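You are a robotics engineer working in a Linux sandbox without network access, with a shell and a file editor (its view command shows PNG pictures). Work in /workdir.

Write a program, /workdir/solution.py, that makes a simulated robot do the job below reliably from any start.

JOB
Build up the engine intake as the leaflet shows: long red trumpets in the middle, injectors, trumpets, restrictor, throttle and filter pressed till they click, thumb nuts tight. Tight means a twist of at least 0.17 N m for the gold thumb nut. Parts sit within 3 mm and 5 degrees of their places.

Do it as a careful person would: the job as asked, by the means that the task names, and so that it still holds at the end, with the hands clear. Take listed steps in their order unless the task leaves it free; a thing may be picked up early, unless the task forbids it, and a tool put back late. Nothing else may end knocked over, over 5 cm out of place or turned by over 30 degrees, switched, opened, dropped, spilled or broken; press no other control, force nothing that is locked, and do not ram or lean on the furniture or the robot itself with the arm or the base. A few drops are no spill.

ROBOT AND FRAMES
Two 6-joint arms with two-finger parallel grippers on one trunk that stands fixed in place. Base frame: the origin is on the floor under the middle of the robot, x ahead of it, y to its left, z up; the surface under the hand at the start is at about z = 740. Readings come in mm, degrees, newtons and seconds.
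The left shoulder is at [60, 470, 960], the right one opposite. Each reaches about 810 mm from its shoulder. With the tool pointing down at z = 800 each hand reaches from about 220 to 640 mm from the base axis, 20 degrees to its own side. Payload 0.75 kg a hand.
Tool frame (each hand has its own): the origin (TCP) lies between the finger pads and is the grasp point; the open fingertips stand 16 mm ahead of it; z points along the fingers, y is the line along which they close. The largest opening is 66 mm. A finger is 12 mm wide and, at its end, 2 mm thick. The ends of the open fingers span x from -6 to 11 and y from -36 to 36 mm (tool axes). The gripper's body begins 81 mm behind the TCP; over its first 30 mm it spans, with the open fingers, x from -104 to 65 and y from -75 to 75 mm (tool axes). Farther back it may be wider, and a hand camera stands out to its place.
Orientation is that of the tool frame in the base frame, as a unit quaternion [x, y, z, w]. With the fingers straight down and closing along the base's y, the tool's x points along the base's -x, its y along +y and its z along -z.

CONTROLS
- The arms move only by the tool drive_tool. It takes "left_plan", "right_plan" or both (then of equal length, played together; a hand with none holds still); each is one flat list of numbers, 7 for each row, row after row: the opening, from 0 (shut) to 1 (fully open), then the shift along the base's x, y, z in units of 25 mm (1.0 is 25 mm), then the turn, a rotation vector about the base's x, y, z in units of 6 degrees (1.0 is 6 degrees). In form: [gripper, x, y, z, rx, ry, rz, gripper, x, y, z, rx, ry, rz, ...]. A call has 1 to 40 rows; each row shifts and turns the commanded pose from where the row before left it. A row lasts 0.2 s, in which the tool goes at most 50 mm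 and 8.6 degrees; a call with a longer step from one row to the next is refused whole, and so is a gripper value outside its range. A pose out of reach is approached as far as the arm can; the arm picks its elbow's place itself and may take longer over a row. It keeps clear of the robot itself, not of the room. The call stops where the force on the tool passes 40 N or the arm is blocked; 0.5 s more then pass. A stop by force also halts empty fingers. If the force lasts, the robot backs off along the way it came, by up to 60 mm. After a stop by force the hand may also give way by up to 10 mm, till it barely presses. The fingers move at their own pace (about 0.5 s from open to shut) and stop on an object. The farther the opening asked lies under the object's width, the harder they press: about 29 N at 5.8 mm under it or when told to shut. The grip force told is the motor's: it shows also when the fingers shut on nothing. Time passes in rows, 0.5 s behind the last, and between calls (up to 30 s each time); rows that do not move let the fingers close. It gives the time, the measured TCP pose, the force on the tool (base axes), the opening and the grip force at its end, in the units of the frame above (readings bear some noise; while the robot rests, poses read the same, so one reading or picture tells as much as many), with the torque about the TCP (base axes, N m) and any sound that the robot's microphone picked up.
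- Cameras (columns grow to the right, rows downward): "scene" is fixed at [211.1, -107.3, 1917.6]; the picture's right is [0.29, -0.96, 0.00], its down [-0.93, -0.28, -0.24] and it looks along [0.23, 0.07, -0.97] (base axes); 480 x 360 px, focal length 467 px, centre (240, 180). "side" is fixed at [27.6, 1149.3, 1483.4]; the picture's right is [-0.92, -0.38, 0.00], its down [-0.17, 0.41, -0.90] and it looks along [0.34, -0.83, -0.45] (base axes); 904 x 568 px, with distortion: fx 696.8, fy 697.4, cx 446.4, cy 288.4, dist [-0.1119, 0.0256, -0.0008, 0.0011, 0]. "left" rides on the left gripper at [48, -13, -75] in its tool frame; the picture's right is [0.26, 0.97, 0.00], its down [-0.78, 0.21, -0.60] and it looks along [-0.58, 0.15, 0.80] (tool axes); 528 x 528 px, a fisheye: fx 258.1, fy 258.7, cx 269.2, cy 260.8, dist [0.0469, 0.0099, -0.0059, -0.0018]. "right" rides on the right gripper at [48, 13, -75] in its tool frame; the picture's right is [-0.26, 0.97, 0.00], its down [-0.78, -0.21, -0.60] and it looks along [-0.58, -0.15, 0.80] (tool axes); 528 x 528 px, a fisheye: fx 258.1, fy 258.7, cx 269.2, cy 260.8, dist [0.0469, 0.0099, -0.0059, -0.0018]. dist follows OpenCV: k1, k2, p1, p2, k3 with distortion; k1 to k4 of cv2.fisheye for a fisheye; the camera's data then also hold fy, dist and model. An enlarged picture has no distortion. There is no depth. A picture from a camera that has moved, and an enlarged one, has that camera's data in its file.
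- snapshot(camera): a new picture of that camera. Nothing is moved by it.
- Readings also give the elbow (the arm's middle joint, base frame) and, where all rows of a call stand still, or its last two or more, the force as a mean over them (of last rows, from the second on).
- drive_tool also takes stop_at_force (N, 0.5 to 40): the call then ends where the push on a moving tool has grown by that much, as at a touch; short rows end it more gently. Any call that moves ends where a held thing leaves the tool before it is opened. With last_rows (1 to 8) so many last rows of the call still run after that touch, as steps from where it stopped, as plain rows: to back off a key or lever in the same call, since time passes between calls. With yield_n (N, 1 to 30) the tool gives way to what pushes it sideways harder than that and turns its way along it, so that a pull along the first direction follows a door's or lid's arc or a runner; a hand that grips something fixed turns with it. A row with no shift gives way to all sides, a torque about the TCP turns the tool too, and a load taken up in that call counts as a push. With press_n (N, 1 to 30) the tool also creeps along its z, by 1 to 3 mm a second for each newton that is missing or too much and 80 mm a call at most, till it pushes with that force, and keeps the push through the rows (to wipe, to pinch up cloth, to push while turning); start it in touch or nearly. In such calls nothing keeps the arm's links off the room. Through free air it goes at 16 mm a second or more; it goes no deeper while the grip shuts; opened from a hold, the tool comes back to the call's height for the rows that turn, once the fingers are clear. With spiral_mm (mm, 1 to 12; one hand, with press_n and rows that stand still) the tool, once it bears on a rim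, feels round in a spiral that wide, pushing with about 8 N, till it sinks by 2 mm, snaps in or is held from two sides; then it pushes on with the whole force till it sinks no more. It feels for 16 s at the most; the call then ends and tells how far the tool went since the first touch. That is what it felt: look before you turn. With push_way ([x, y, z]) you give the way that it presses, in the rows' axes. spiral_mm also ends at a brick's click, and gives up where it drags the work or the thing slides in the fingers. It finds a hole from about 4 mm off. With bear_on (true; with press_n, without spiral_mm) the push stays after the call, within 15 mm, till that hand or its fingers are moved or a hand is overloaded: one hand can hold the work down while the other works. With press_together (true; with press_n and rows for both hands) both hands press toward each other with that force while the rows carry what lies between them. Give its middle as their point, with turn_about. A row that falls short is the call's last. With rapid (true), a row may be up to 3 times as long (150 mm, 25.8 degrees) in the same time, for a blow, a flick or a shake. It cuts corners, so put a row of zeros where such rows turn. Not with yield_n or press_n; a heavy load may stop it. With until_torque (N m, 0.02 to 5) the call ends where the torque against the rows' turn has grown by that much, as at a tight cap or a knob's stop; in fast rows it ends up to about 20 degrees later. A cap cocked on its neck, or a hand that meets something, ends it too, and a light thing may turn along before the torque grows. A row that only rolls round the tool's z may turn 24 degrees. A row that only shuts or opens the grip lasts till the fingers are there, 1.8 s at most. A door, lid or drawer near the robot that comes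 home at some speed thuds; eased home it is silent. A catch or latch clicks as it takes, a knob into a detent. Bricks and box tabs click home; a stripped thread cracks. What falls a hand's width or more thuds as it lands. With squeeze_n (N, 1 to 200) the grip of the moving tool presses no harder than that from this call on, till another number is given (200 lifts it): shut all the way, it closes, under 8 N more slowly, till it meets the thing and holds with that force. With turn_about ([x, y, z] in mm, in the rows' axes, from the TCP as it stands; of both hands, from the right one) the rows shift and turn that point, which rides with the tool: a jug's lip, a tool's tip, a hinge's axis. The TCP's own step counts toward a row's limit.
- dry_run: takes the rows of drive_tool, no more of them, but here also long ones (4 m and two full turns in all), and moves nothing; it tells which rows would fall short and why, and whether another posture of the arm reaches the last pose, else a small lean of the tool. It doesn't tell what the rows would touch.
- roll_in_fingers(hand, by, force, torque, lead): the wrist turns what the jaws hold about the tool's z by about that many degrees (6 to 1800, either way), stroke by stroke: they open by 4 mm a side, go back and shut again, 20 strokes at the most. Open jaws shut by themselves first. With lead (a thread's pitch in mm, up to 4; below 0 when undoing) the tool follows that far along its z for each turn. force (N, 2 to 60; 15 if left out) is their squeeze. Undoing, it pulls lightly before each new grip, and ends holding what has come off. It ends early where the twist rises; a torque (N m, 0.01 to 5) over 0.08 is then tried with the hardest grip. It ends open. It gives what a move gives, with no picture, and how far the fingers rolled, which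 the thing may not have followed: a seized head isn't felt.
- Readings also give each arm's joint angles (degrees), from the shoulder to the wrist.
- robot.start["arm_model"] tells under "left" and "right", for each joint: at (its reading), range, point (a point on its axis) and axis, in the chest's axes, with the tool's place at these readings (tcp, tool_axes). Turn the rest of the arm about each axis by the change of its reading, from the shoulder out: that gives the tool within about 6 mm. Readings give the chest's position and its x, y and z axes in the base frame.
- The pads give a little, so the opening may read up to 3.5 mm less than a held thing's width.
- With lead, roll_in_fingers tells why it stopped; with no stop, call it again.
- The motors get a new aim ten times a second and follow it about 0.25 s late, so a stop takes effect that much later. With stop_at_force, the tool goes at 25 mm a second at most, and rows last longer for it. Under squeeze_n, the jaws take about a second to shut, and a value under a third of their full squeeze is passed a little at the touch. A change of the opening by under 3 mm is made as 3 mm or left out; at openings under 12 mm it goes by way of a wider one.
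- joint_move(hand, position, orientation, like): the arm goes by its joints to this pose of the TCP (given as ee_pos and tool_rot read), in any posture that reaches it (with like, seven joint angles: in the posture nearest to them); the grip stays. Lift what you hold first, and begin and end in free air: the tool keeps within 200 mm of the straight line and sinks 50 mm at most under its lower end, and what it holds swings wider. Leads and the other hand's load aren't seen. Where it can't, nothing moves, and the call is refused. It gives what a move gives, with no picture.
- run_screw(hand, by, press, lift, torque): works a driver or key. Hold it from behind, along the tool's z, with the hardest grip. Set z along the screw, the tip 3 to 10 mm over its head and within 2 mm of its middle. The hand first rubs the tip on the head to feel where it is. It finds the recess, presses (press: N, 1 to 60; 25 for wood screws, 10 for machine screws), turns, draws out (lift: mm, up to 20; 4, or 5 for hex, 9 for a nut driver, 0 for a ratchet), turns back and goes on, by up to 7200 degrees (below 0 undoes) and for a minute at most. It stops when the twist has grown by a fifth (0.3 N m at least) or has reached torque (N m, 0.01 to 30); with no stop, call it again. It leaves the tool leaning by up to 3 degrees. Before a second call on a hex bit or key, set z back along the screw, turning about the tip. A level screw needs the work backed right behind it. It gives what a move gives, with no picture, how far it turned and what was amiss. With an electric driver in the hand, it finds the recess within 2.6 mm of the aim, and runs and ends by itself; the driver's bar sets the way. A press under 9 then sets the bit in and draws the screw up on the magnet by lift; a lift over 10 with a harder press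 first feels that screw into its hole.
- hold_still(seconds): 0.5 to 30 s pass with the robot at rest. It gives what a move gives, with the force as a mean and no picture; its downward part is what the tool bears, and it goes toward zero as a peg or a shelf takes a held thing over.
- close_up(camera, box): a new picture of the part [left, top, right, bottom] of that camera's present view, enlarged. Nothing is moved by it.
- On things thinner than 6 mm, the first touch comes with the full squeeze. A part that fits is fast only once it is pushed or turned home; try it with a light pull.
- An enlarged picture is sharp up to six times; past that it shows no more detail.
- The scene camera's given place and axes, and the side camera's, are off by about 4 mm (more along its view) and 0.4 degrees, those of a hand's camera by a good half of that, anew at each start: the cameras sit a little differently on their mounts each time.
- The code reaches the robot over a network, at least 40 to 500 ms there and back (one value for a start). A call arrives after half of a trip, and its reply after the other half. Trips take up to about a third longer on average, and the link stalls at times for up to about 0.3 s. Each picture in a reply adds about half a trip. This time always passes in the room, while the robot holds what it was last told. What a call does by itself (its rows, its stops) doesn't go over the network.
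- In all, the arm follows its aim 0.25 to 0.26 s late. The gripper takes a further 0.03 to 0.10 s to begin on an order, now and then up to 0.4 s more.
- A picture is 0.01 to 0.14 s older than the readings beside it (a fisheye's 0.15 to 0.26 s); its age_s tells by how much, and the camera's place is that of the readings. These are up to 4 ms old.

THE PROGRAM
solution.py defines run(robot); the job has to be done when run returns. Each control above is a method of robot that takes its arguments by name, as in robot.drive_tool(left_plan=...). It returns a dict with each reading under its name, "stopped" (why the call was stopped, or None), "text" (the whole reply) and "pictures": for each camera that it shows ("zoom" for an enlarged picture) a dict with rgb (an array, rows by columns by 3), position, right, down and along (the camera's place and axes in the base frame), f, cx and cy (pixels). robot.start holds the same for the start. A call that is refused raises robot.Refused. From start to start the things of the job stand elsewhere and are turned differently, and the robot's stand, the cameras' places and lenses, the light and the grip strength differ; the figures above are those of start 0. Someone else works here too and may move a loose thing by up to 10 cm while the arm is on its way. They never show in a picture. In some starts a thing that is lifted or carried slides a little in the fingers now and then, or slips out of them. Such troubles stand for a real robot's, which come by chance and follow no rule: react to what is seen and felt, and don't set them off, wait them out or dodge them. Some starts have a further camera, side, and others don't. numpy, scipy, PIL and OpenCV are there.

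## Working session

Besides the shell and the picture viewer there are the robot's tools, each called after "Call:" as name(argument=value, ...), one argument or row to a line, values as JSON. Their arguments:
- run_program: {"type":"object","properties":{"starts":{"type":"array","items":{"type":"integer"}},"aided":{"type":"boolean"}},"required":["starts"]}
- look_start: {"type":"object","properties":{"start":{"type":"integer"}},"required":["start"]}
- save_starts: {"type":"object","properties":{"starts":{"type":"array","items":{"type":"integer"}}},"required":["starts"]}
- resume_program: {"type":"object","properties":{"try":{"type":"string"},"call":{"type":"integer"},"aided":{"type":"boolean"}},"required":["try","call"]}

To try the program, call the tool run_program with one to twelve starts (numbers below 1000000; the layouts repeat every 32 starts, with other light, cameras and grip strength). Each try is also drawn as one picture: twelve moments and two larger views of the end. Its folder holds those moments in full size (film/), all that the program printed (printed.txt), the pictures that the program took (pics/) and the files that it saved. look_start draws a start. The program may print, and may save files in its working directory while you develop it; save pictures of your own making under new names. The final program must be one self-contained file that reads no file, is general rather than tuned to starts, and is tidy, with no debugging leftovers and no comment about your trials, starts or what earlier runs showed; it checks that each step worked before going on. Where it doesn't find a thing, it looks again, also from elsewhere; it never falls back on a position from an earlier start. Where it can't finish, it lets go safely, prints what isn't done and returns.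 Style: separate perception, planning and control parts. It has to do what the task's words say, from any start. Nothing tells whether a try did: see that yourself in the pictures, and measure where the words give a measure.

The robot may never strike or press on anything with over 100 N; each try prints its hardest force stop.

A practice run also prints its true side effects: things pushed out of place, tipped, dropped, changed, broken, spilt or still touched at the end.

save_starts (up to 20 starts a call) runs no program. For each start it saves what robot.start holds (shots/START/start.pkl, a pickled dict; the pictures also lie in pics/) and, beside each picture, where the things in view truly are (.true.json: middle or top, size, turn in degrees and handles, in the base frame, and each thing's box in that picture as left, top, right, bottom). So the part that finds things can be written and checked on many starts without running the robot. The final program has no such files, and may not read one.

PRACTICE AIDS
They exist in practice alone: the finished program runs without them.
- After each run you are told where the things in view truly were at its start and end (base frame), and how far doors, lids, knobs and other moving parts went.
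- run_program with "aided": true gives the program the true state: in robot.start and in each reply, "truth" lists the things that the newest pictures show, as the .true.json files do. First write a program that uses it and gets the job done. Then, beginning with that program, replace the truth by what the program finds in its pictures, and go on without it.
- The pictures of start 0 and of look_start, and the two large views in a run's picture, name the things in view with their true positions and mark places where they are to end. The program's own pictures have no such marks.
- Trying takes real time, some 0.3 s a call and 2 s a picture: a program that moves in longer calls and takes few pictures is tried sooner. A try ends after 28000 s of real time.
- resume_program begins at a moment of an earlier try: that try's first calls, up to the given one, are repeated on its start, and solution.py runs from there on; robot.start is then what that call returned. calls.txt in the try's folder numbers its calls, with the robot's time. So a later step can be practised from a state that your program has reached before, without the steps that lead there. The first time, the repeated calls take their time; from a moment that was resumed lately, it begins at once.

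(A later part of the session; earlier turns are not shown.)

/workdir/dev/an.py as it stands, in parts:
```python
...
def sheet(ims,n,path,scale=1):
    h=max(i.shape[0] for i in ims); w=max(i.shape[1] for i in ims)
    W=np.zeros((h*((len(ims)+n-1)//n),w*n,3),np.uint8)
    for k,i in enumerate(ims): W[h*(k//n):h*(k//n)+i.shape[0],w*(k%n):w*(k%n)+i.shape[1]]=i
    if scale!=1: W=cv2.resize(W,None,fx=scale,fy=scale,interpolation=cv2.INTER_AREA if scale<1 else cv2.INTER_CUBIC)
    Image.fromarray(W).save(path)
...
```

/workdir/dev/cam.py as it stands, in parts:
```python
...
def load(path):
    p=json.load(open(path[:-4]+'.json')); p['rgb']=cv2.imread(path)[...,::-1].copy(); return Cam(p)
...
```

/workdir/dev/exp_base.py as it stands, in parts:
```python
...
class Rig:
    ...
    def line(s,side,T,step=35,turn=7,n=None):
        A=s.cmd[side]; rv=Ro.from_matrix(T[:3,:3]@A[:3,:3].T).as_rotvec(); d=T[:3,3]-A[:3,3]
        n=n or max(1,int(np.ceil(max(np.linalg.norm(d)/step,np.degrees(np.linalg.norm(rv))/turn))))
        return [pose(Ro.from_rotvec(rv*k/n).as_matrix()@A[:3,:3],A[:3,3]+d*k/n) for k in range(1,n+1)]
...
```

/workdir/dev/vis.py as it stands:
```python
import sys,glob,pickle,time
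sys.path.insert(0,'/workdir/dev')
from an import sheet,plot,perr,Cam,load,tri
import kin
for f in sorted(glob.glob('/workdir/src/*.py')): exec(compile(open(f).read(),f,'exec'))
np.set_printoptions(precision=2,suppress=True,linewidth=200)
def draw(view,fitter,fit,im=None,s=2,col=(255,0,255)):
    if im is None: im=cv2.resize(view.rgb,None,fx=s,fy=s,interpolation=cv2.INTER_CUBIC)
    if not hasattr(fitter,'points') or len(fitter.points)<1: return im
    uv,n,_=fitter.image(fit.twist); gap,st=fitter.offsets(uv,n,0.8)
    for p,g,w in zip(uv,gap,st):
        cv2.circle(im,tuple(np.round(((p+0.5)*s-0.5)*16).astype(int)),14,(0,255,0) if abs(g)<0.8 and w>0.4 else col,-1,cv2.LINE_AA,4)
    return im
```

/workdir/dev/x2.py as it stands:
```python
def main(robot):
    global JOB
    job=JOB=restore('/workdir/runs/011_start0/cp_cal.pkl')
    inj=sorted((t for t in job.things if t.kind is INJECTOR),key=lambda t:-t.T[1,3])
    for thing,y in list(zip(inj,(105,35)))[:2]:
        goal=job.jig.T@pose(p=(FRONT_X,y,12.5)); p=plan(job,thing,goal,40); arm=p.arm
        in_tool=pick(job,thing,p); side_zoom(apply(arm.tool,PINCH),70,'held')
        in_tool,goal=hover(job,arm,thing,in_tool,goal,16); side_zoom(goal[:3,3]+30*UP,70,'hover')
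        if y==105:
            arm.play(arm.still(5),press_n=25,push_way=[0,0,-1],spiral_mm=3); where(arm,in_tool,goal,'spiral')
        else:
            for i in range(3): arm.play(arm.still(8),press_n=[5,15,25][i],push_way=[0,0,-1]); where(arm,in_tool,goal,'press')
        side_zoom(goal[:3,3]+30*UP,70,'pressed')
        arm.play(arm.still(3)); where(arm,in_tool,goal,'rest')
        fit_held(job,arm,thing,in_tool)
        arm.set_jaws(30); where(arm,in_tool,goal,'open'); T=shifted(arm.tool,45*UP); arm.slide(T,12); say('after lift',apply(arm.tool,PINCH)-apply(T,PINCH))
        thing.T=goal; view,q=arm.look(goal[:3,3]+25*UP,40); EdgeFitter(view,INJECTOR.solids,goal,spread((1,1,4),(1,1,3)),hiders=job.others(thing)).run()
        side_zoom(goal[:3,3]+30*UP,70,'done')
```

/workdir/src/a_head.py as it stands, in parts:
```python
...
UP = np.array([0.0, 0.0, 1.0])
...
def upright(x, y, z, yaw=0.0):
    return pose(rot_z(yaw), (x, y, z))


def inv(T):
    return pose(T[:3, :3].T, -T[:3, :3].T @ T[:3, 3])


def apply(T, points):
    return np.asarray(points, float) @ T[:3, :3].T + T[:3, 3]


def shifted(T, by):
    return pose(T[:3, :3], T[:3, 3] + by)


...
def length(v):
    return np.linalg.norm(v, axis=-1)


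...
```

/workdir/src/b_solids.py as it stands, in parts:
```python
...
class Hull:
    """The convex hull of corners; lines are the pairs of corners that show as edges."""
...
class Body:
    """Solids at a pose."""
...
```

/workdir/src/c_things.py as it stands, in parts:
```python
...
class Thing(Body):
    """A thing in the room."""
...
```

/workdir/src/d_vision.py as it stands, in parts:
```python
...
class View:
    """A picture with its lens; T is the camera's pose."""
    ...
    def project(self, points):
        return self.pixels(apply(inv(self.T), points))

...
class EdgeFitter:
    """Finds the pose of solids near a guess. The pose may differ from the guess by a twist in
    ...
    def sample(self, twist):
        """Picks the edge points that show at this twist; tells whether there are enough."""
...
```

View /workdir/tmp/a.png

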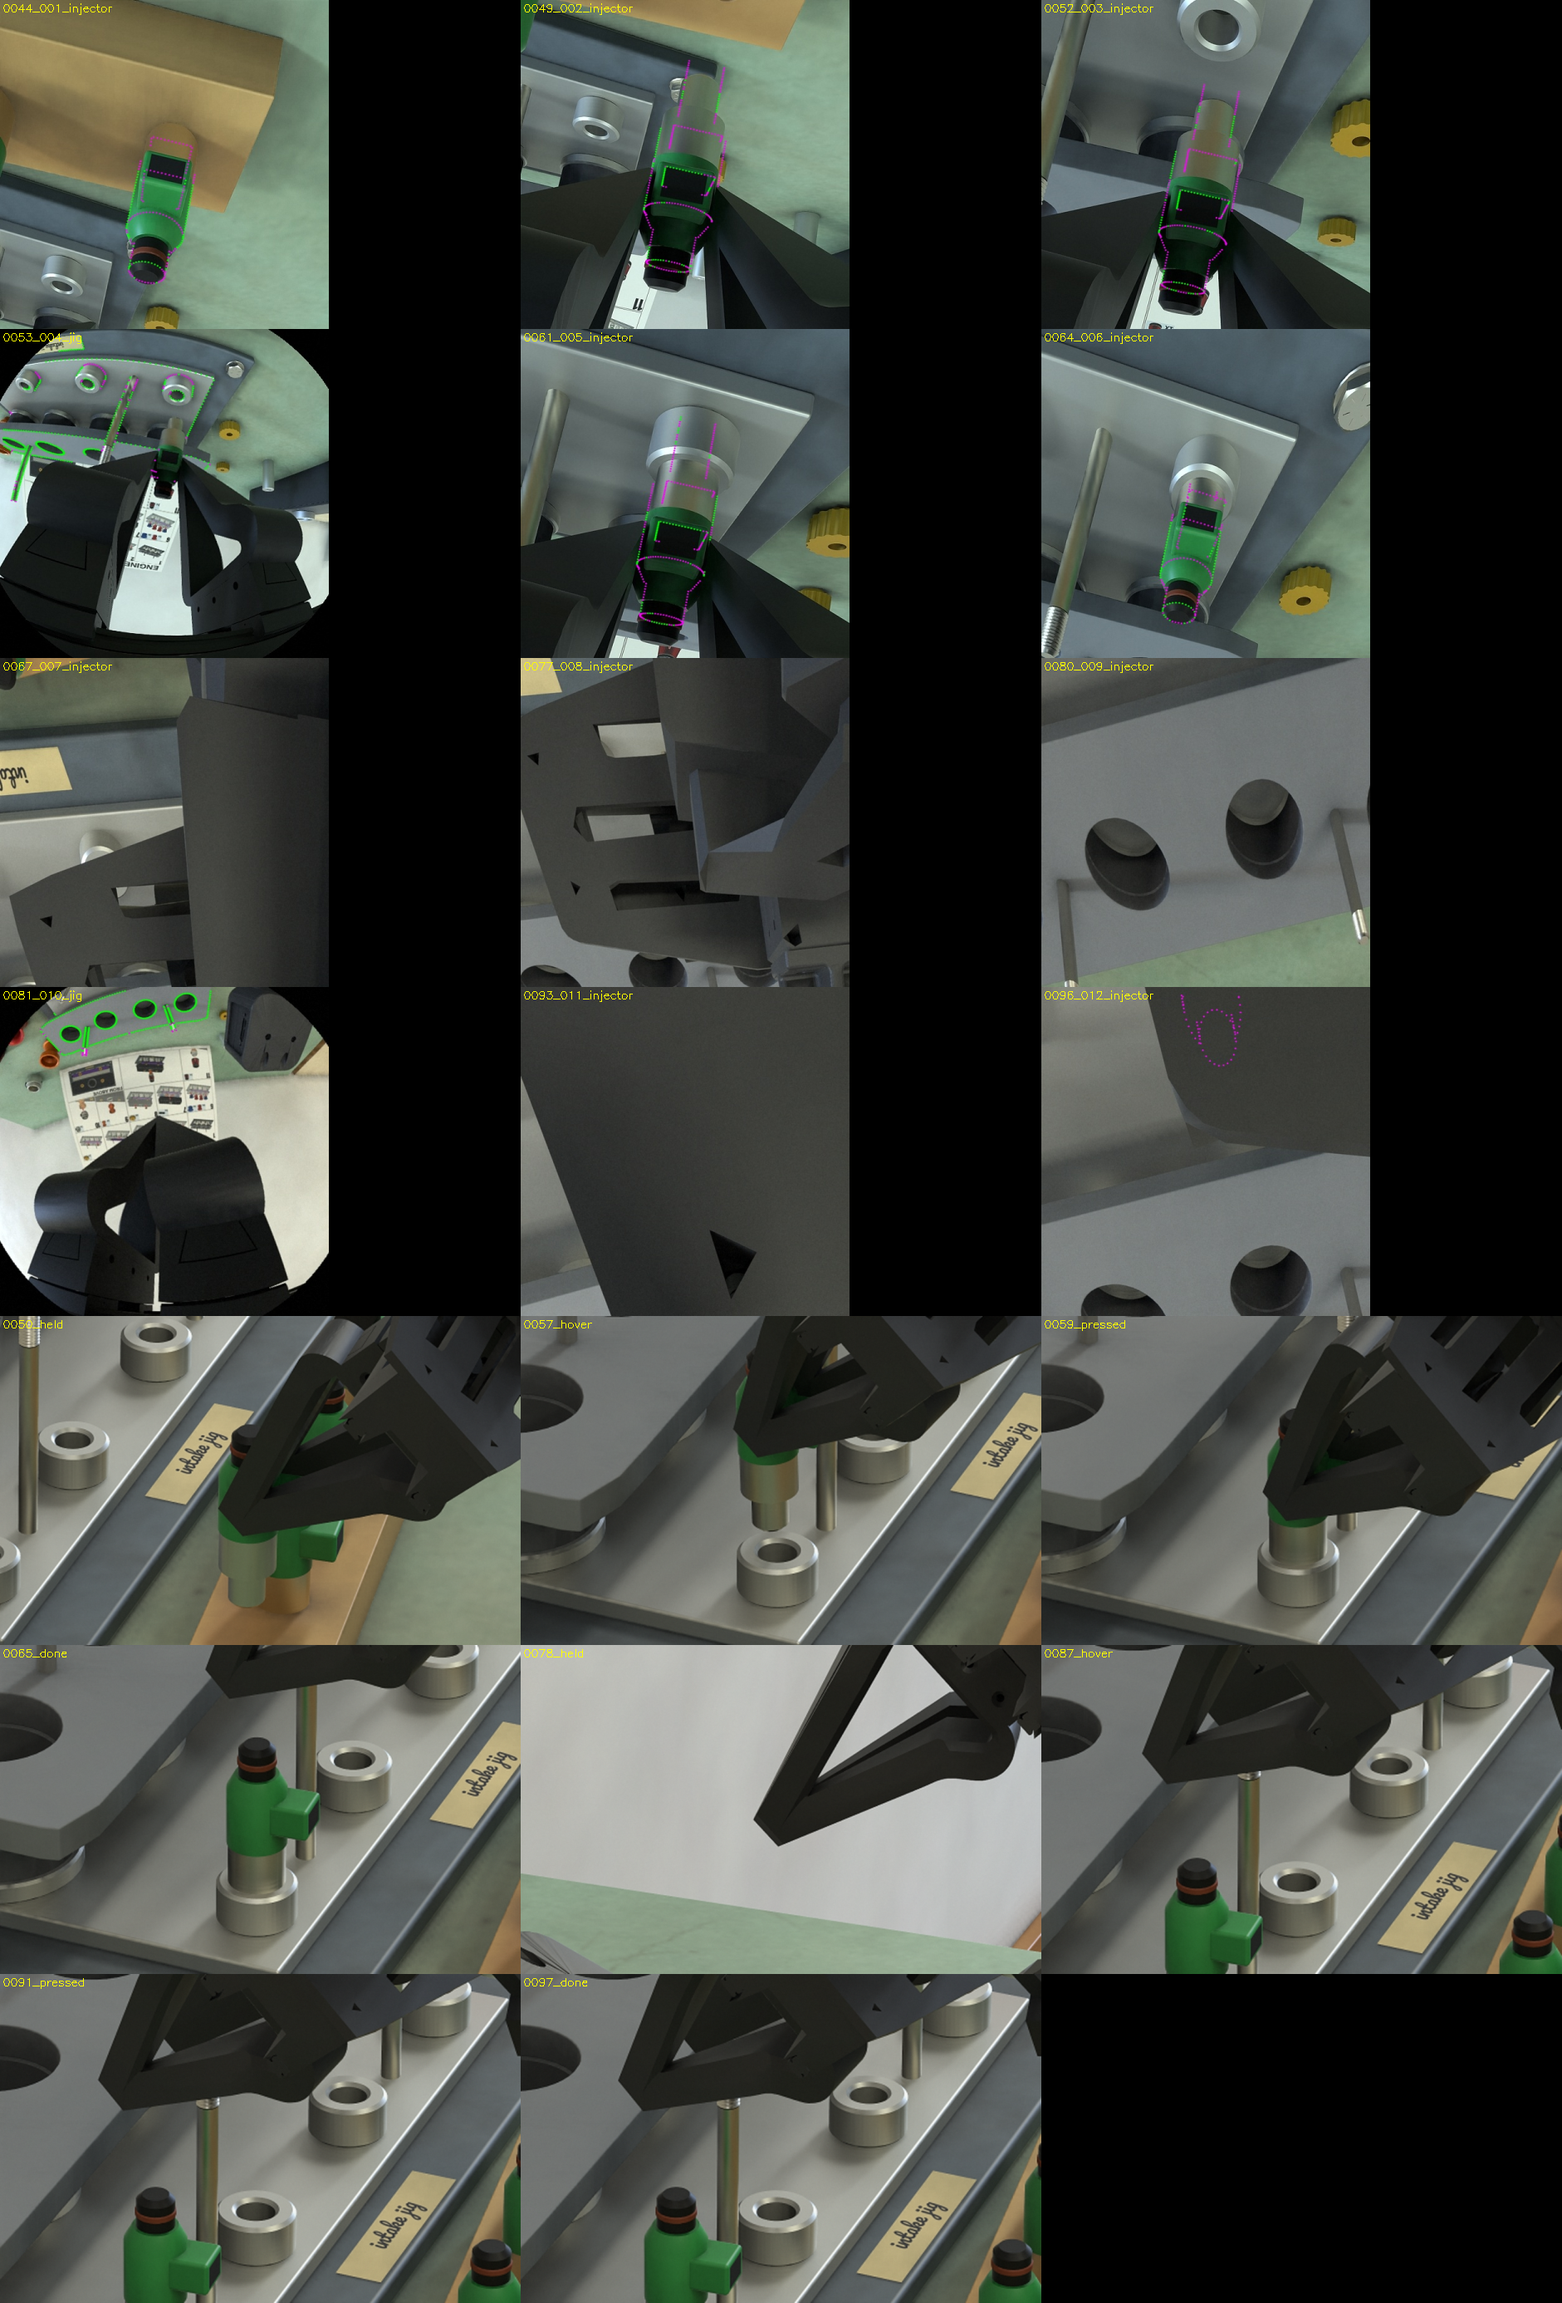

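```bash
cd /workdir
cat > dev/fl.py <<'E'
from vis import *
KINDS={k.name.replace(' ','_'):k for k in list(globals().values()) if isinstance(k,Kind)}
def loadfit(pat):
    f=sorted(glob.glob('/workdir/runs/'+pat+'*.pkl'))[0]; d=pickle.load(open(f,'rb'))
    d['view']=View(cv2.imdecode(d['rgb'],1),d['T'],d['focal'],d['centre'],d['fisheye'])
    d['hiders']=[Thing(KINDS[a.replace(' ','_')],T) if isinstance(a,str) else Body([Hull(c) for c in a],T) for a,T in d['hiders']]
    return d
def loadkeep(pat):
    f=sorted(glob.glob('/workdir/runs/'+pat+'*.pkl'))[0]; T,fo,c,fi=pickle.load(open(f,'rb'))
    return View(cv2.imread(f[:-4]+'.png')[...,::-1].copy(),T,fo,c,fi)
def profile(v,T,z0,z1,R,s=8,solids=None,gamma=0.7):
    e=apply(inv(T),v.T[:3,3]); d=np.array([-e[0],-e[1],0]); d/=length(d); u=np.array([d[1],-d[0],0])
    U,V=np.meshgrid(np.arange(-R*s,R*s+1)/s,np.arange(z1*s,z0*s-1,-1)/s)
    uv=v.project(apply(T,U[...,None]*u+V[...,None]*UP)).astype(np.float32)
    im=cv2.remap(v.rgb,uv,None,cv2.INTER_CUBIC); im=(255*(im/255.)**gamma).astype(np.uint8); g=im.copy()
    for r in range(-R//5*5+5,R+1,5): cv2.line(g,((r+R)*s,0),((r+R)*s,2000),(255,255,255)); cv2.putText(im,str(r),((r+R)*s-8,12),0,.4,(255,255,0)) if r%10==0 else 0
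    for z in range(z0//5*5+5,z1,5): cv2.line(g,(0,(z1-z)*s),(2000,(z1-z)*s),(255,255,255)); cv2.putText(im,str(z),(0,(z1-z)*s),0,.4,(255,255,0)) if z%10==0 else 0
    im=cv2.addWeighted(im,.75,g,.25,0)
    if solids:
        F=EdgeFitter(v,solids,T,np.ones(6),step=0.7)
        if F.sample(np.zeros(6)):
            P=F.points; t=-(e@d)/((P-e)@d); Q=e+(P-e)*t[:,None]
            for a,b in zip(Q@u,Q[:,2]): cv2.circle(im,(int((a+R)*s*16),int((z1-b)*s*16)),10,(255,0,255),-1,cv2.LINE_AA,4)
    return im
E
cd dev && python - <<'E'
from fl import *
d=loadfit('012_start0/fits/0052'); T=d['guess']; a=loadfit('012_start0/fits/0049'); 
print(apply(inv(a['guess']),a['T'][:3,3]))
v=loadkeep('012_start0/keep/0065'); T2=upright(477,70,755.5)
v3=loadkeep('012_start0/keep/0057'); 
sheet([profile(a['view'],a['guess'],-10,62,22,9),profile(v,T2,-15,57,22,9),profile(v3,shifted(T2,14*UP),-15,57,22,9)],3,'/workdir/tmp/a.png')
E
```

```text
[-92.55  -2.85  64.13]
```

View /workdir/tmp/a.png

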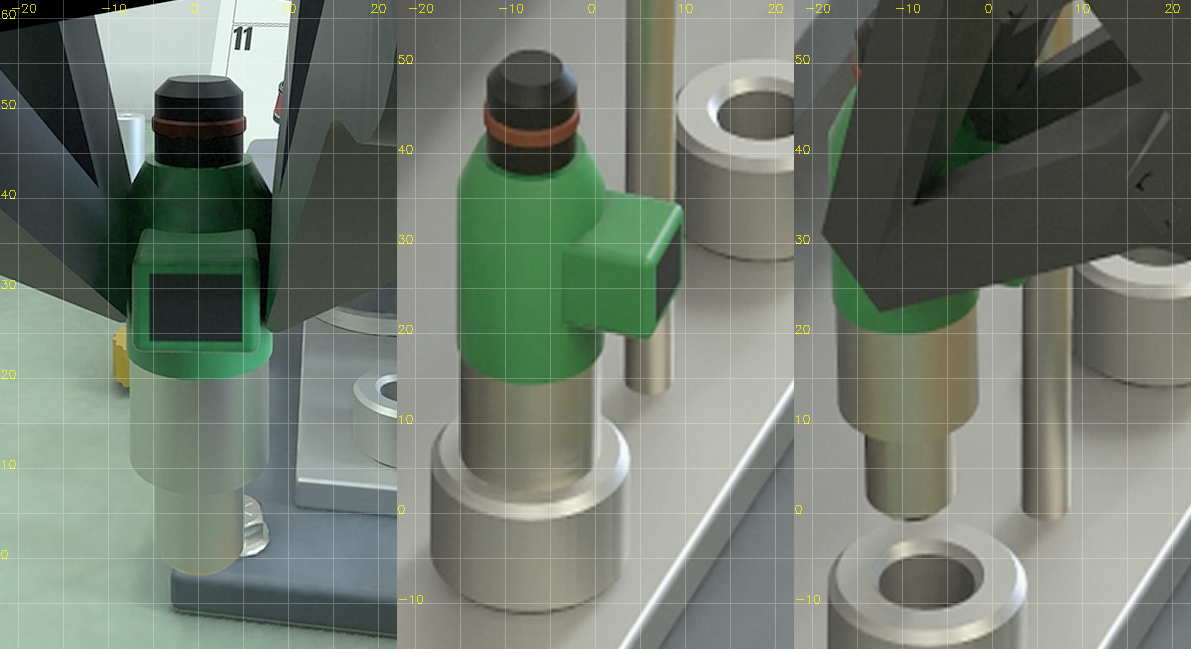

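```bash
cd /workdir && cat mk.sh && wc -l src/*.py dev/*.py && cat src/a_head.py src/b_solids.py src/c_things.py src/cc_robot.py
```

```text
#!/bin/bash
cd /workdir; export LC_ALL=C
if [ -z "$1" ]; then cat src/*.py > solution.py; else cat src/*.py dev/hooks.py dev/xlib.py dev/$1.py > solution.py; fi
python -c "exec(open('/workdir/solution.py').read())"
   97 src/a_head.py
  127 src/b_solids.py
   88 src/c_things.py
   69 src/cc_robot.py
  199 src/d_vision.py
  108 src/e_survey.py
  156 src/f_plan.py
  162 src/g_arm.py
   78 src/h_job.py
   25 dev/an.py
   47 dev/bundle.py
   42 dev/cam.py
   30 dev/e1.py
   18 dev/e2.py
   14 dev/e3.py
   32 dev/e4.py
   25 dev/e5.py
   38 dev/exp_base.py
   24 dev/fl.py
   80 dev/hooks.py
   34 dev/kin.py
   15 dev/mos.py
   19 dev/prof.py
   18 dev/s1.py
   11 dev/sh.py
   21 dev/t1.py
   24 dev/t2.py
   25 dev/t3.py
   34 dev/t4.py
   11 dev/t5.py
   21 dev/t6.py
   23 dev/t7.py
   12 dev/t8.py
   13 dev/vis.py
   19 dev/x1.py
   18 dev/x2.py
   32 dev/xlib.py
 1809 total
"""Builds up the engine intake on its jig with two soft arms.

The file has five parts: geometry, the shapes of the things, perception, planning and
control; the job itself comes last. Lengths are in mm and angles in radians unless a name
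says otherwise. A pose is a 4 x 4 matrix.
"""
import itertools

import cv2
import numpy as np
from scipy.spatial import ConvexHull
from scipy.spatial.transform import Rotation

# ======================================================================================
# Geometry
# ======================================================================================
DEG = np.pi / 180
UP = np.array([0.0, 0.0, 1.0])


def rot_y(a):
    c, s = np.cos(a), np.sin(a)
    return np.array([[c, 0, s], [0, 1, 0], [-s, 0, c]])


def rot_z(a):
    c, s = np.cos(a), np.sin(a)
    return np.array([[c, -s, 0], [s, c, 0], [0, 0, 1]])


def rot_of(vector):
    return cv2.Rodrigues(np.asarray(vector, float))[0]


def rotvec(R):
    return Rotation.from_matrix(R).as_rotvec()


def pose(R=np.eye(3), p=(0, 0, 0)):
    T = np.eye(4)
    T[:3, :3], T[:3, 3] = R, p
    return T


def upright(x, y, z, yaw=0.0):
    return pose(rot_z(yaw), (x, y, z))


def inv(T):
    return pose(T[:3, :3].T, -T[:3, :3].T @ T[:3, 3])


def apply(T, points):
    return np.asarray(points, float) @ T[:3, :3].T + T[:3, 3]


def shifted(T, by):
    return pose(T[:3, :3], T[:3, 3] + by)


def nudge(twist):
    """The pose of a small shift (first three numbers) and turn (last three)."""
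    return pose(rot_of(twist[3:]), twist[:3])


def twist_of(T):
    return np.r_[T[:3, 3], rotvec(T[:3, :3])]


def yaw_of(T):
    return np.arctan2(T[1, 0] - T[0, 1], T[0, 0] + T[1, 1])


def tilt_of(T):
    return np.arccos(np.clip(T[2, 2], -1, 1))


def wrap(angle, period=2 * np.pi):
    return (angle + period / 2) % period - period / 2


def length(v):
    return np.linalg.norm(v, axis=-1)


def spread(shift, turn_deg):
    """Six standard deviations from those of a shift (mm) and of a turn (degrees)."""
    return np.r_[np.broadcast_to(shift, 3), np.broadcast_to(turn_deg, 3) * DEG]




def between(A, B, step, turn_step=7.5 * DEG):
    """Evenly spaced poses on the straight way from A to B, without A."""
    shift, turn = B[:3, 3] - A[:3, 3], rotvec(B[:3, :3] @ A[:3, :3].T)
    count = int(max(length(shift) / step, length(turn) / turn_step)) + 1
    return [pose(rot_of(turn * t) @ A[:3, :3], A[:3, 3] + shift * t) for t in np.arange(1, count + 1) / count]
# ======================================================================================
# Shapes
# ======================================================================================
def line_samples(a, b, step):
    a, b = np.asarray(a, float), np.asarray(b, float)
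    n = max(1, int(length(b - a) / step))
    t = (np.arange(n) + 0.5) / n
    return a + t[:, None] * (b - a), np.tile((b - a) / length(b - a), (n, 1))


def ring_samples(x, y, z, radius, step):
    n = max(12, int(2 * np.pi * radius / step))
    a = np.arange(n) * 2 * np.pi / n
    return (np.c_[x + radius * np.cos(a), y + radius * np.sin(a), np.full(n, z)],
            np.c_[-np.sin(a), np.cos(a), np.zeros(n)])


class Round:
    """A turned solid. Its outer wall and its bore are lists of (radius, height) going up;
    rings are its circular edges that show well."""

    def __init__(self, wall, bore=None, rings=(), at=(0, 0), outline=True):
        self.wall = np.array(wall, float)
        self.bore = None if bore is None else np.array(bore, float)
        self.rings, self.at, self.outline = rings, np.array(at, float), outline
        reach = self.wall[:, 0].max()
        self.low = np.r_[self.at - reach, self.wall[0, 1]]
        self.high = np.r_[self.at + reach, self.wall[-1, 1]]

    def distance(self, P):
        """Roughly how far points lie outside the solid (negative inside)."""
        r, z = length(P[..., :2] - self.at), P[..., 2]
        side = r - np.interp(z, self.wall[:, 1], self.wall[:, 0])
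        if self.bore is not None:
            side = np.maximum(side, np.interp(z, self.bore[:, 1], self.bore[:, 0]) - r)
        return box_distance(side, np.maximum(self.low[2] - z, z - self.high[2]))

    def edges(self, eye, step):
        found = [ring_samples(*self.at, z, r, step) for r, z in self.rings]
        away = eye[:2] - self.at
        for (r0, z0), (r1, z1) in zip(self.wall, self.wall[1:]) if self.outline else ():
            if z1 - z0 < 2:
                continue
            graze = (r0 + (r1 - r0) * (eye[2] - z0) / (z1 - z0)) / max(length(away), 1e-6)
            for sign in (-1, 1) if abs(graze) < 0.95 else ():
                a = np.arctan2(away[1], away[0]) + sign * np.arccos(graze)
                out = np.array([np.cos(a), np.sin(a)])
                found.append(line_samples([*(self.at + r0 * out), z0], [*(self.at + r1 * out), z1], step))
        return found


class Slab:
    """A prism over a convex outline (counter-clockwise), with round holes (x, y, radius).
    levels are the heights at which the outline shows as an edge."""

    def __init__(self, outline, z0, z1, holes=(), levels=None, sparse=1.0):
        self.outline, self.holes, self.sparse = np.array(outline, float), holes, sparse
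        self.levels = (z1,) if levels is None else levels
        along = np.roll(self.outline, -1, 0) - self.outline
        self.normals = np.c_[along[:, 1], -along[:, 0]] / length(along)[:, None]
        self.offsets = (self.normals * self.outline).sum(1)
        self.low, self.high = np.r_[self.outline.min(0), z0], np.r_[self.outline.max(0), z1]

    def distance(self, P):
        side = (P[..., :2] @ self.normals.T - self.offsets).max(-1)
        for x, y, r in self.holes:
            side = np.maximum(side, r - length(P[..., :2] - (x, y)))
        return box_distance(side, np.maximum(self.low[2] - P[..., 2], P[..., 2] - self.high[2]))

    def edges(self, eye, step):
        found = [ring_samples(x, y, self.high[2], r, step) for x, y, r in self.holes]
        for z in self.levels:
            for a, b in zip(self.outline, np.roll(self.outline, -1, 0)):
                found.append(line_samples([*a, z], [*b, z], step * self.sparse))
        return found


class Hull:
    """The convex hull of corners; lines are the pairs of corners that show as edges."""

    def __init__(self, corners, lines=(), sparse=1.0):
        self.corners, self.lines, self.sparse = np.array(corners, float), lines, sparse
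        self.planes = np.unique(ConvexHull(self.corners).equations.round(6), axis=0)
        self.low, self.high = self.corners.min(0), self.corners.max(0)

    def distance(self, P):
        return (P @ self.planes[:, :3].T + self.planes[:, 3]).max(-1)

    def edges(self, eye, step):
        return [line_samples(self.corners[a], self.corners[b], step * self.sparse) for a, b in self.lines]


def box_distance(a, b):
    return np.hypot(np.maximum(a, 0), np.maximum(b, 0)) + np.minimum(np.maximum(a, b), 0)


def rectangle(x0, x1, y0, y1):
    return [(x0, y0), (x1, y0), (x1, y1), (x0, y1)]


def clipped(half_x, half_y, cut_x, cut_y):
    """A rectangle about the origin with its corners cut off."""
    half = [(half_x, cut_y - half_y), (half_x, half_y - cut_y), (half_x - cut_x, half_y), (cut_x - half_x, half_y)]
    return half + [(-x, -y) for x, y in half]


def cylinder(radius, z0, z1):
    return [(radius, z0), (radius, z1)]


class Body:
    """Solids at a pose."""

    def __init__(self, solids, T):
        self.solids, self.T = solids, T

    def distance(self, points, within):
        """How far points lie outside the body; `within` for all that lie farther."""
        P = apply(inv(self.T), points)
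        least = np.full(P.shape[:-1], float(within))
        for solid in self.solids:
            near = ((P > solid.low - within) & (P < solid.high + within)).all(-1)
            if near.any():
                least[near] = np.minimum(least[near], solid.distance(P[near]))
        return least




class Kind:
    """What is known about a sort of thing. Its frame lies in the middle of its foot, turned as it
    is on the finished intake. period is the turn after which it looks the same (0 if round);
    face is the height of the edges that show best from above; paint, if it has a colour, is the
    range of its hue (degrees) and its least saturation."""

    def __init__(self, name, solids, count, face, paint=None, period=0.0):
        self.name, self.solids, self.count = name, solids, count
        self.face, self.paint, self.period = face, paint, period
        self.low = np.min([s.low for s in solids], 0)
        self.high = np.max([s.high for s in solids], 0)
        self.height = self.high[2]


def board(half_width, run, rise):
    corners = [(x, y, z) for x, z in ((0, 2), (run, rise), (run, 0)) for y in (-half_width, half_width)]
    return Hull(corners, [(0, 1), (0, 2), (1, 3), (2, 3)], sparse=2)


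def trumpet(height):
    wall = [(18.3, 0), (18.3, 8), (21, 8), (21, 11), (19, 11), (19, height - 14), (21.5, height - 6),
            (26, height - 2), (26, height)]
    return [Round(wall, [(16, 0), (16, height - 14), (19.5, height - 4), (23.5, height)], [(26, height), (21, 11)])]


TABLE_Z = 740.0
CYLINDERS_Y = (-105, -35, 35, 105)
STUDS_Y = (-70, 70)
FRONT_X = -78.0
PLATE_Z, BOSS_Z, DECK_Z, FRONT_TIP_Z, REAR_TIP_Z = 12.0, 24.0, 54.0, 88.5, 128.5
RACK_SLOTS_Y, RACK_FLOOR_Z = (-82.5, -27.5, 27.5, 82.5), 7.0

JIG = Kind("jig", [
    Slab(rectangle(-114, 50, -150, 150), 0, 5.5, levels=(), sparse=2),
    Slab(rectangle(-112.8, -99.2, -30, 30), 5, 6.3),
    Slab(rectangle(-94, 26, -128, 128), 5.5, PLATE_Z, sparse=2),
    Slab(clipped(44, 148, 5.3, 17.8), 45, DECK_Z, holes=[(0, y, 19) for y in CYLINDERS_Y], sparse=2),
    *[Round(cylinder(23, PLATE_Z, 45), cylinder(19, PLATE_Z, 45), at=(0, y), outline=False) for y in CYLINDERS_Y],
    *[Round([(11, PLATE_Z), (11, BOSS_Z - 1), (10, BOSS_Z)], [(5.3, PLATE_Z), (5.3, BOSS_Z - 0.8), (6, BOSS_Z)],
            [(11, PLATE_Z), (5.3, BOSS_Z - 0.8)], at=(FRONT_X, y)) for y in CYLINDERS_Y],
    *[Round(cylinder(2.85, PLATE_Z, FRONT_TIP_Z), at=(FRONT_X, y)) for y in STUDS_Y],
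    *[Round(cylinder(2.85, DECK_Z, REAR_TIP_Z), at=(0, y)) for y in STUDS_Y],
], 1, DECK_Z, period=2 * np.pi)
LEAFLET = Kind("leaflet", [board(210, 149, 259)], 1, 2, period=2 * np.pi)
RACK = Kind("rack", [
    Slab(rectangle(-20, 20, -105, 105), 0, 15.5, sparse=1.5),
    *[Round(cylinder(8, 15.5, 27), at=(0, y), outline=False) for y in RACK_SLOTS_Y],
], 1, 15.5, (20, 50, 0.3), np.pi)
INJECTOR = Kind("injector", [
    Round([(4.5, 0), (4.5, 18), (8, 20), (8, 41), (5.5, 45), (5, 45), (5, 53)], rings=[(5, 53), (8, 41)]),
    Slab(rectangle(-16, -6, -5, 5), 28, 37, levels=(28, 37)),
], 4, 53, (105, 160, 0.5), 2 * np.pi)
PILLAR = Kind("pillar", [Round(cylinder(9, 0, 46), cylinder(3.3, 0, 46), [(9, 46), (3.3, 46), (9, 0)])],
              2, 46)
RAIL = Kind("fuel rail", [
    Slab(rectangle(-11, 11, -122, 122), 0, 18, holes=[(0, y, 3.5) for y in STUDS_Y], levels=(0, 18)),
    Slab(rectangle(-7, 7, -138, 138), 2, 16, levels=()),
], 1, 18, (250, 300, 0.35), np.pi)
NUT = Kind("thumb nut", [Round(cylinder(11.3, 0, 13), cylinder(3.2, 0, 13), [(11.3, 13), (3.2, 13), (11.3, 0)])],
           4, 13, (34, 64, 0.5))
SHORT = Kind("short trumpet", trumpet(36), 2, 36, (195, 240, 0.45))
LONG = Kind("long trumpet", trumpet(50), 2, 50, (-16, 12, 0.6))
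COVER = Kind("plenum cover", [
    Slab(clipped(41, 145, 5, 17), 0, 63, holes=[(0, y, 3.5) for y in STUDS_Y], sparse=2),
    Round(cylinder(23, 63, 76), cylinder(18.3, 63, 76), [(23, 76), (18.3, 76), (23, 63)]),
], 1, 63, period=np.pi)
RESTRICTOR = Kind("restrictor", [
    Round([(17.7, 0), (17.7, 8), (21.5, 8), (21.5, 12), (18, 12), (12.5, 38), (21.5, 47), (21.5, 58)],
          [(14, 0), (10, 38), (18, 47), (18, 58)], [(21.5, 58), (18, 58), (21.5, 12)]),
], 1, 58, (12, 34, 0.7))
THROTTLE = Kind("throttle", [
    Round([(17.7, 0), (17.7, 9), (22.5, 9), (22.5, 30), (17.7, 30), (17.7, 40)], cylinder(15, 0, 40),
          [(17.7, 40), (15, 40), (22.5, 30)]),
    Slab(rectangle(-8, 8, -28, -22), 11, 27, levels=()),
], 1, 40, period=2 * np.pi)
FILTER = Kind("air filter", [
    Round([(28, 0), (28, 12), (27, 12), (23, 51), (24, 51), (24, 60), (12, 64)], rings=[(28, 0), (28, 12), (24, 60)]),
], 1, 60)


class Thing(Body):
    """A thing in the room."""

    def __init__(self, kind, T):
        super().__init__(kind.solids, T)
        self.kind = kind


# ======================================================================================
# The robot's build
# ======================================================================================
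UPPER_ARM, ELBOW_OFFSET, FOREARM, WRIST_TO_TCP = 305.94, 11.31 * DEG, 300.0, 199.7
FULL_OPENING = 66.0
PINCH = np.array([2.0, 0.0, 10.0])   # the point between the fingertips that holds a thing


def tool_pose(q):
    """The tool's pose, seen from the shoulder, at the six joint angles."""
    waist = rot_z(q[0])
    forearm = waist @ rot_y(q[1] + q[2])
    R = forearm @ rot_z(q[3]) @ rot_y(q[4]) @ rot_z(q[5])
    return pose(R, (waist @ rot_y(q[1] + ELBOW_OFFSET))[:, 2] * UPPER_ARM + forearm[:, 2] * FOREARM + R[:, 2] * WRIST_TO_TCP)


def joint_angles(T):
    """The joint angles for a tool pose seen from the shoulder; the arm is straight if that is too far."""
    wrist = T[:3, 3] - T[:3, 2] * WRIST_TO_TCP
    bend = np.arccos(np.clip((wrist @ wrist - UPPER_ARM ** 2 - FOREARM ** 2) / (2 * UPPER_ARM * FOREARM), -1, 1))
    waist = np.arctan2(wrist[1], wrist[0])
    pitch = np.arctan2(np.hypot(*wrist[:2]), wrist[2]) - np.arctan2(FOREARM * np.sin(bend), UPPER_ARM + FOREARM * np.cos(bend))
    M = (rot_z(waist) @ rot_y(pitch + bend)).T @ T[:3, :3]
    return np.array([waist, pitch - ELBOW_OFFSET, bend + ELBOW_OFFSET, np.arctan2(M[1, 2], M[0, 2]),
                     np.arccos(np.clip(M[2, 2], -1, 1)), np.arctan2(M[2, 1], -M[2, 0])])


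def hand_pose(point, heading, lean):
    """The pose of a tool that pinches at a point with level jaws, leaning by `lean` from straight
    down so that the fingers point toward `heading`."""
    R = rot_z(heading) @ rot_y(np.pi - lean)
    return pose(R, point - R @ PINCH)


def heading_of(T):
    return np.arctan2(-T[0, 1], T[1, 1])


def lean_of(T):
    return np.arctan2(-T[2, 0], -T[2, 2])


def finger_section(back):
    """A finger's extent in x, and in y from its pad, `back` mm behind its tip."""
    return (np.interp(back, (0, 68, 88), (-3.5, -29, -21)), np.interp(back, (0, 68, 88), (7.5, 27, 21)),
            0.1 * back, min(2 + 0.5 * back, 28))


def fingers(T, opening):
    """The two fingers of a tool at T as a body."""
    corners = np.array([(x, y + opening / 2, 16.0 - back) for back in (0, 52, 68, 88)
                        for x in finger_section(back)[:2] for y in finger_section(back)[2:]])
    return Body([Hull(corners), Hull(corners * (1, -1, 1))], T)


def hand_balls(opening, camera):
    """Balls (x, y, z, radius) in the tool frame that cover the hand."""
    balls = []
    for back in (1, 3, 5.5, 8.5, 12, 16, 21, 27, 34, 42, 52, 64, 78):
        x0, x1, y0, y1 = finger_section(back)
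        r = (y1 - y0) / 2
        for x in np.linspace(x0 + 0.8 * r, x1 - 0.8 * r, 5):
            balls += [(x, side * (opening / 2 + y0 + r), 16 - back, r) for side in (-1, 1)]
    balls += [(x, y, -87, 16) for x in (-8, 8) for y in np.linspace(-64, 64, 11)]
    balls += [(x, 0, z, 30) for x, z in ((-12, -115), (-5, -145), (0, -175), (0, -205))]
    balls += [(x, y, z, 17) for x, z in ((-50, -122), (-72, -120), (-95, -110), (-98, -122)) for y in (-9, 9)]
    return np.array(balls + [(*(camera + (4.6, 0, -6.4)), 14), (32, camera[1], -85, 8)])
```

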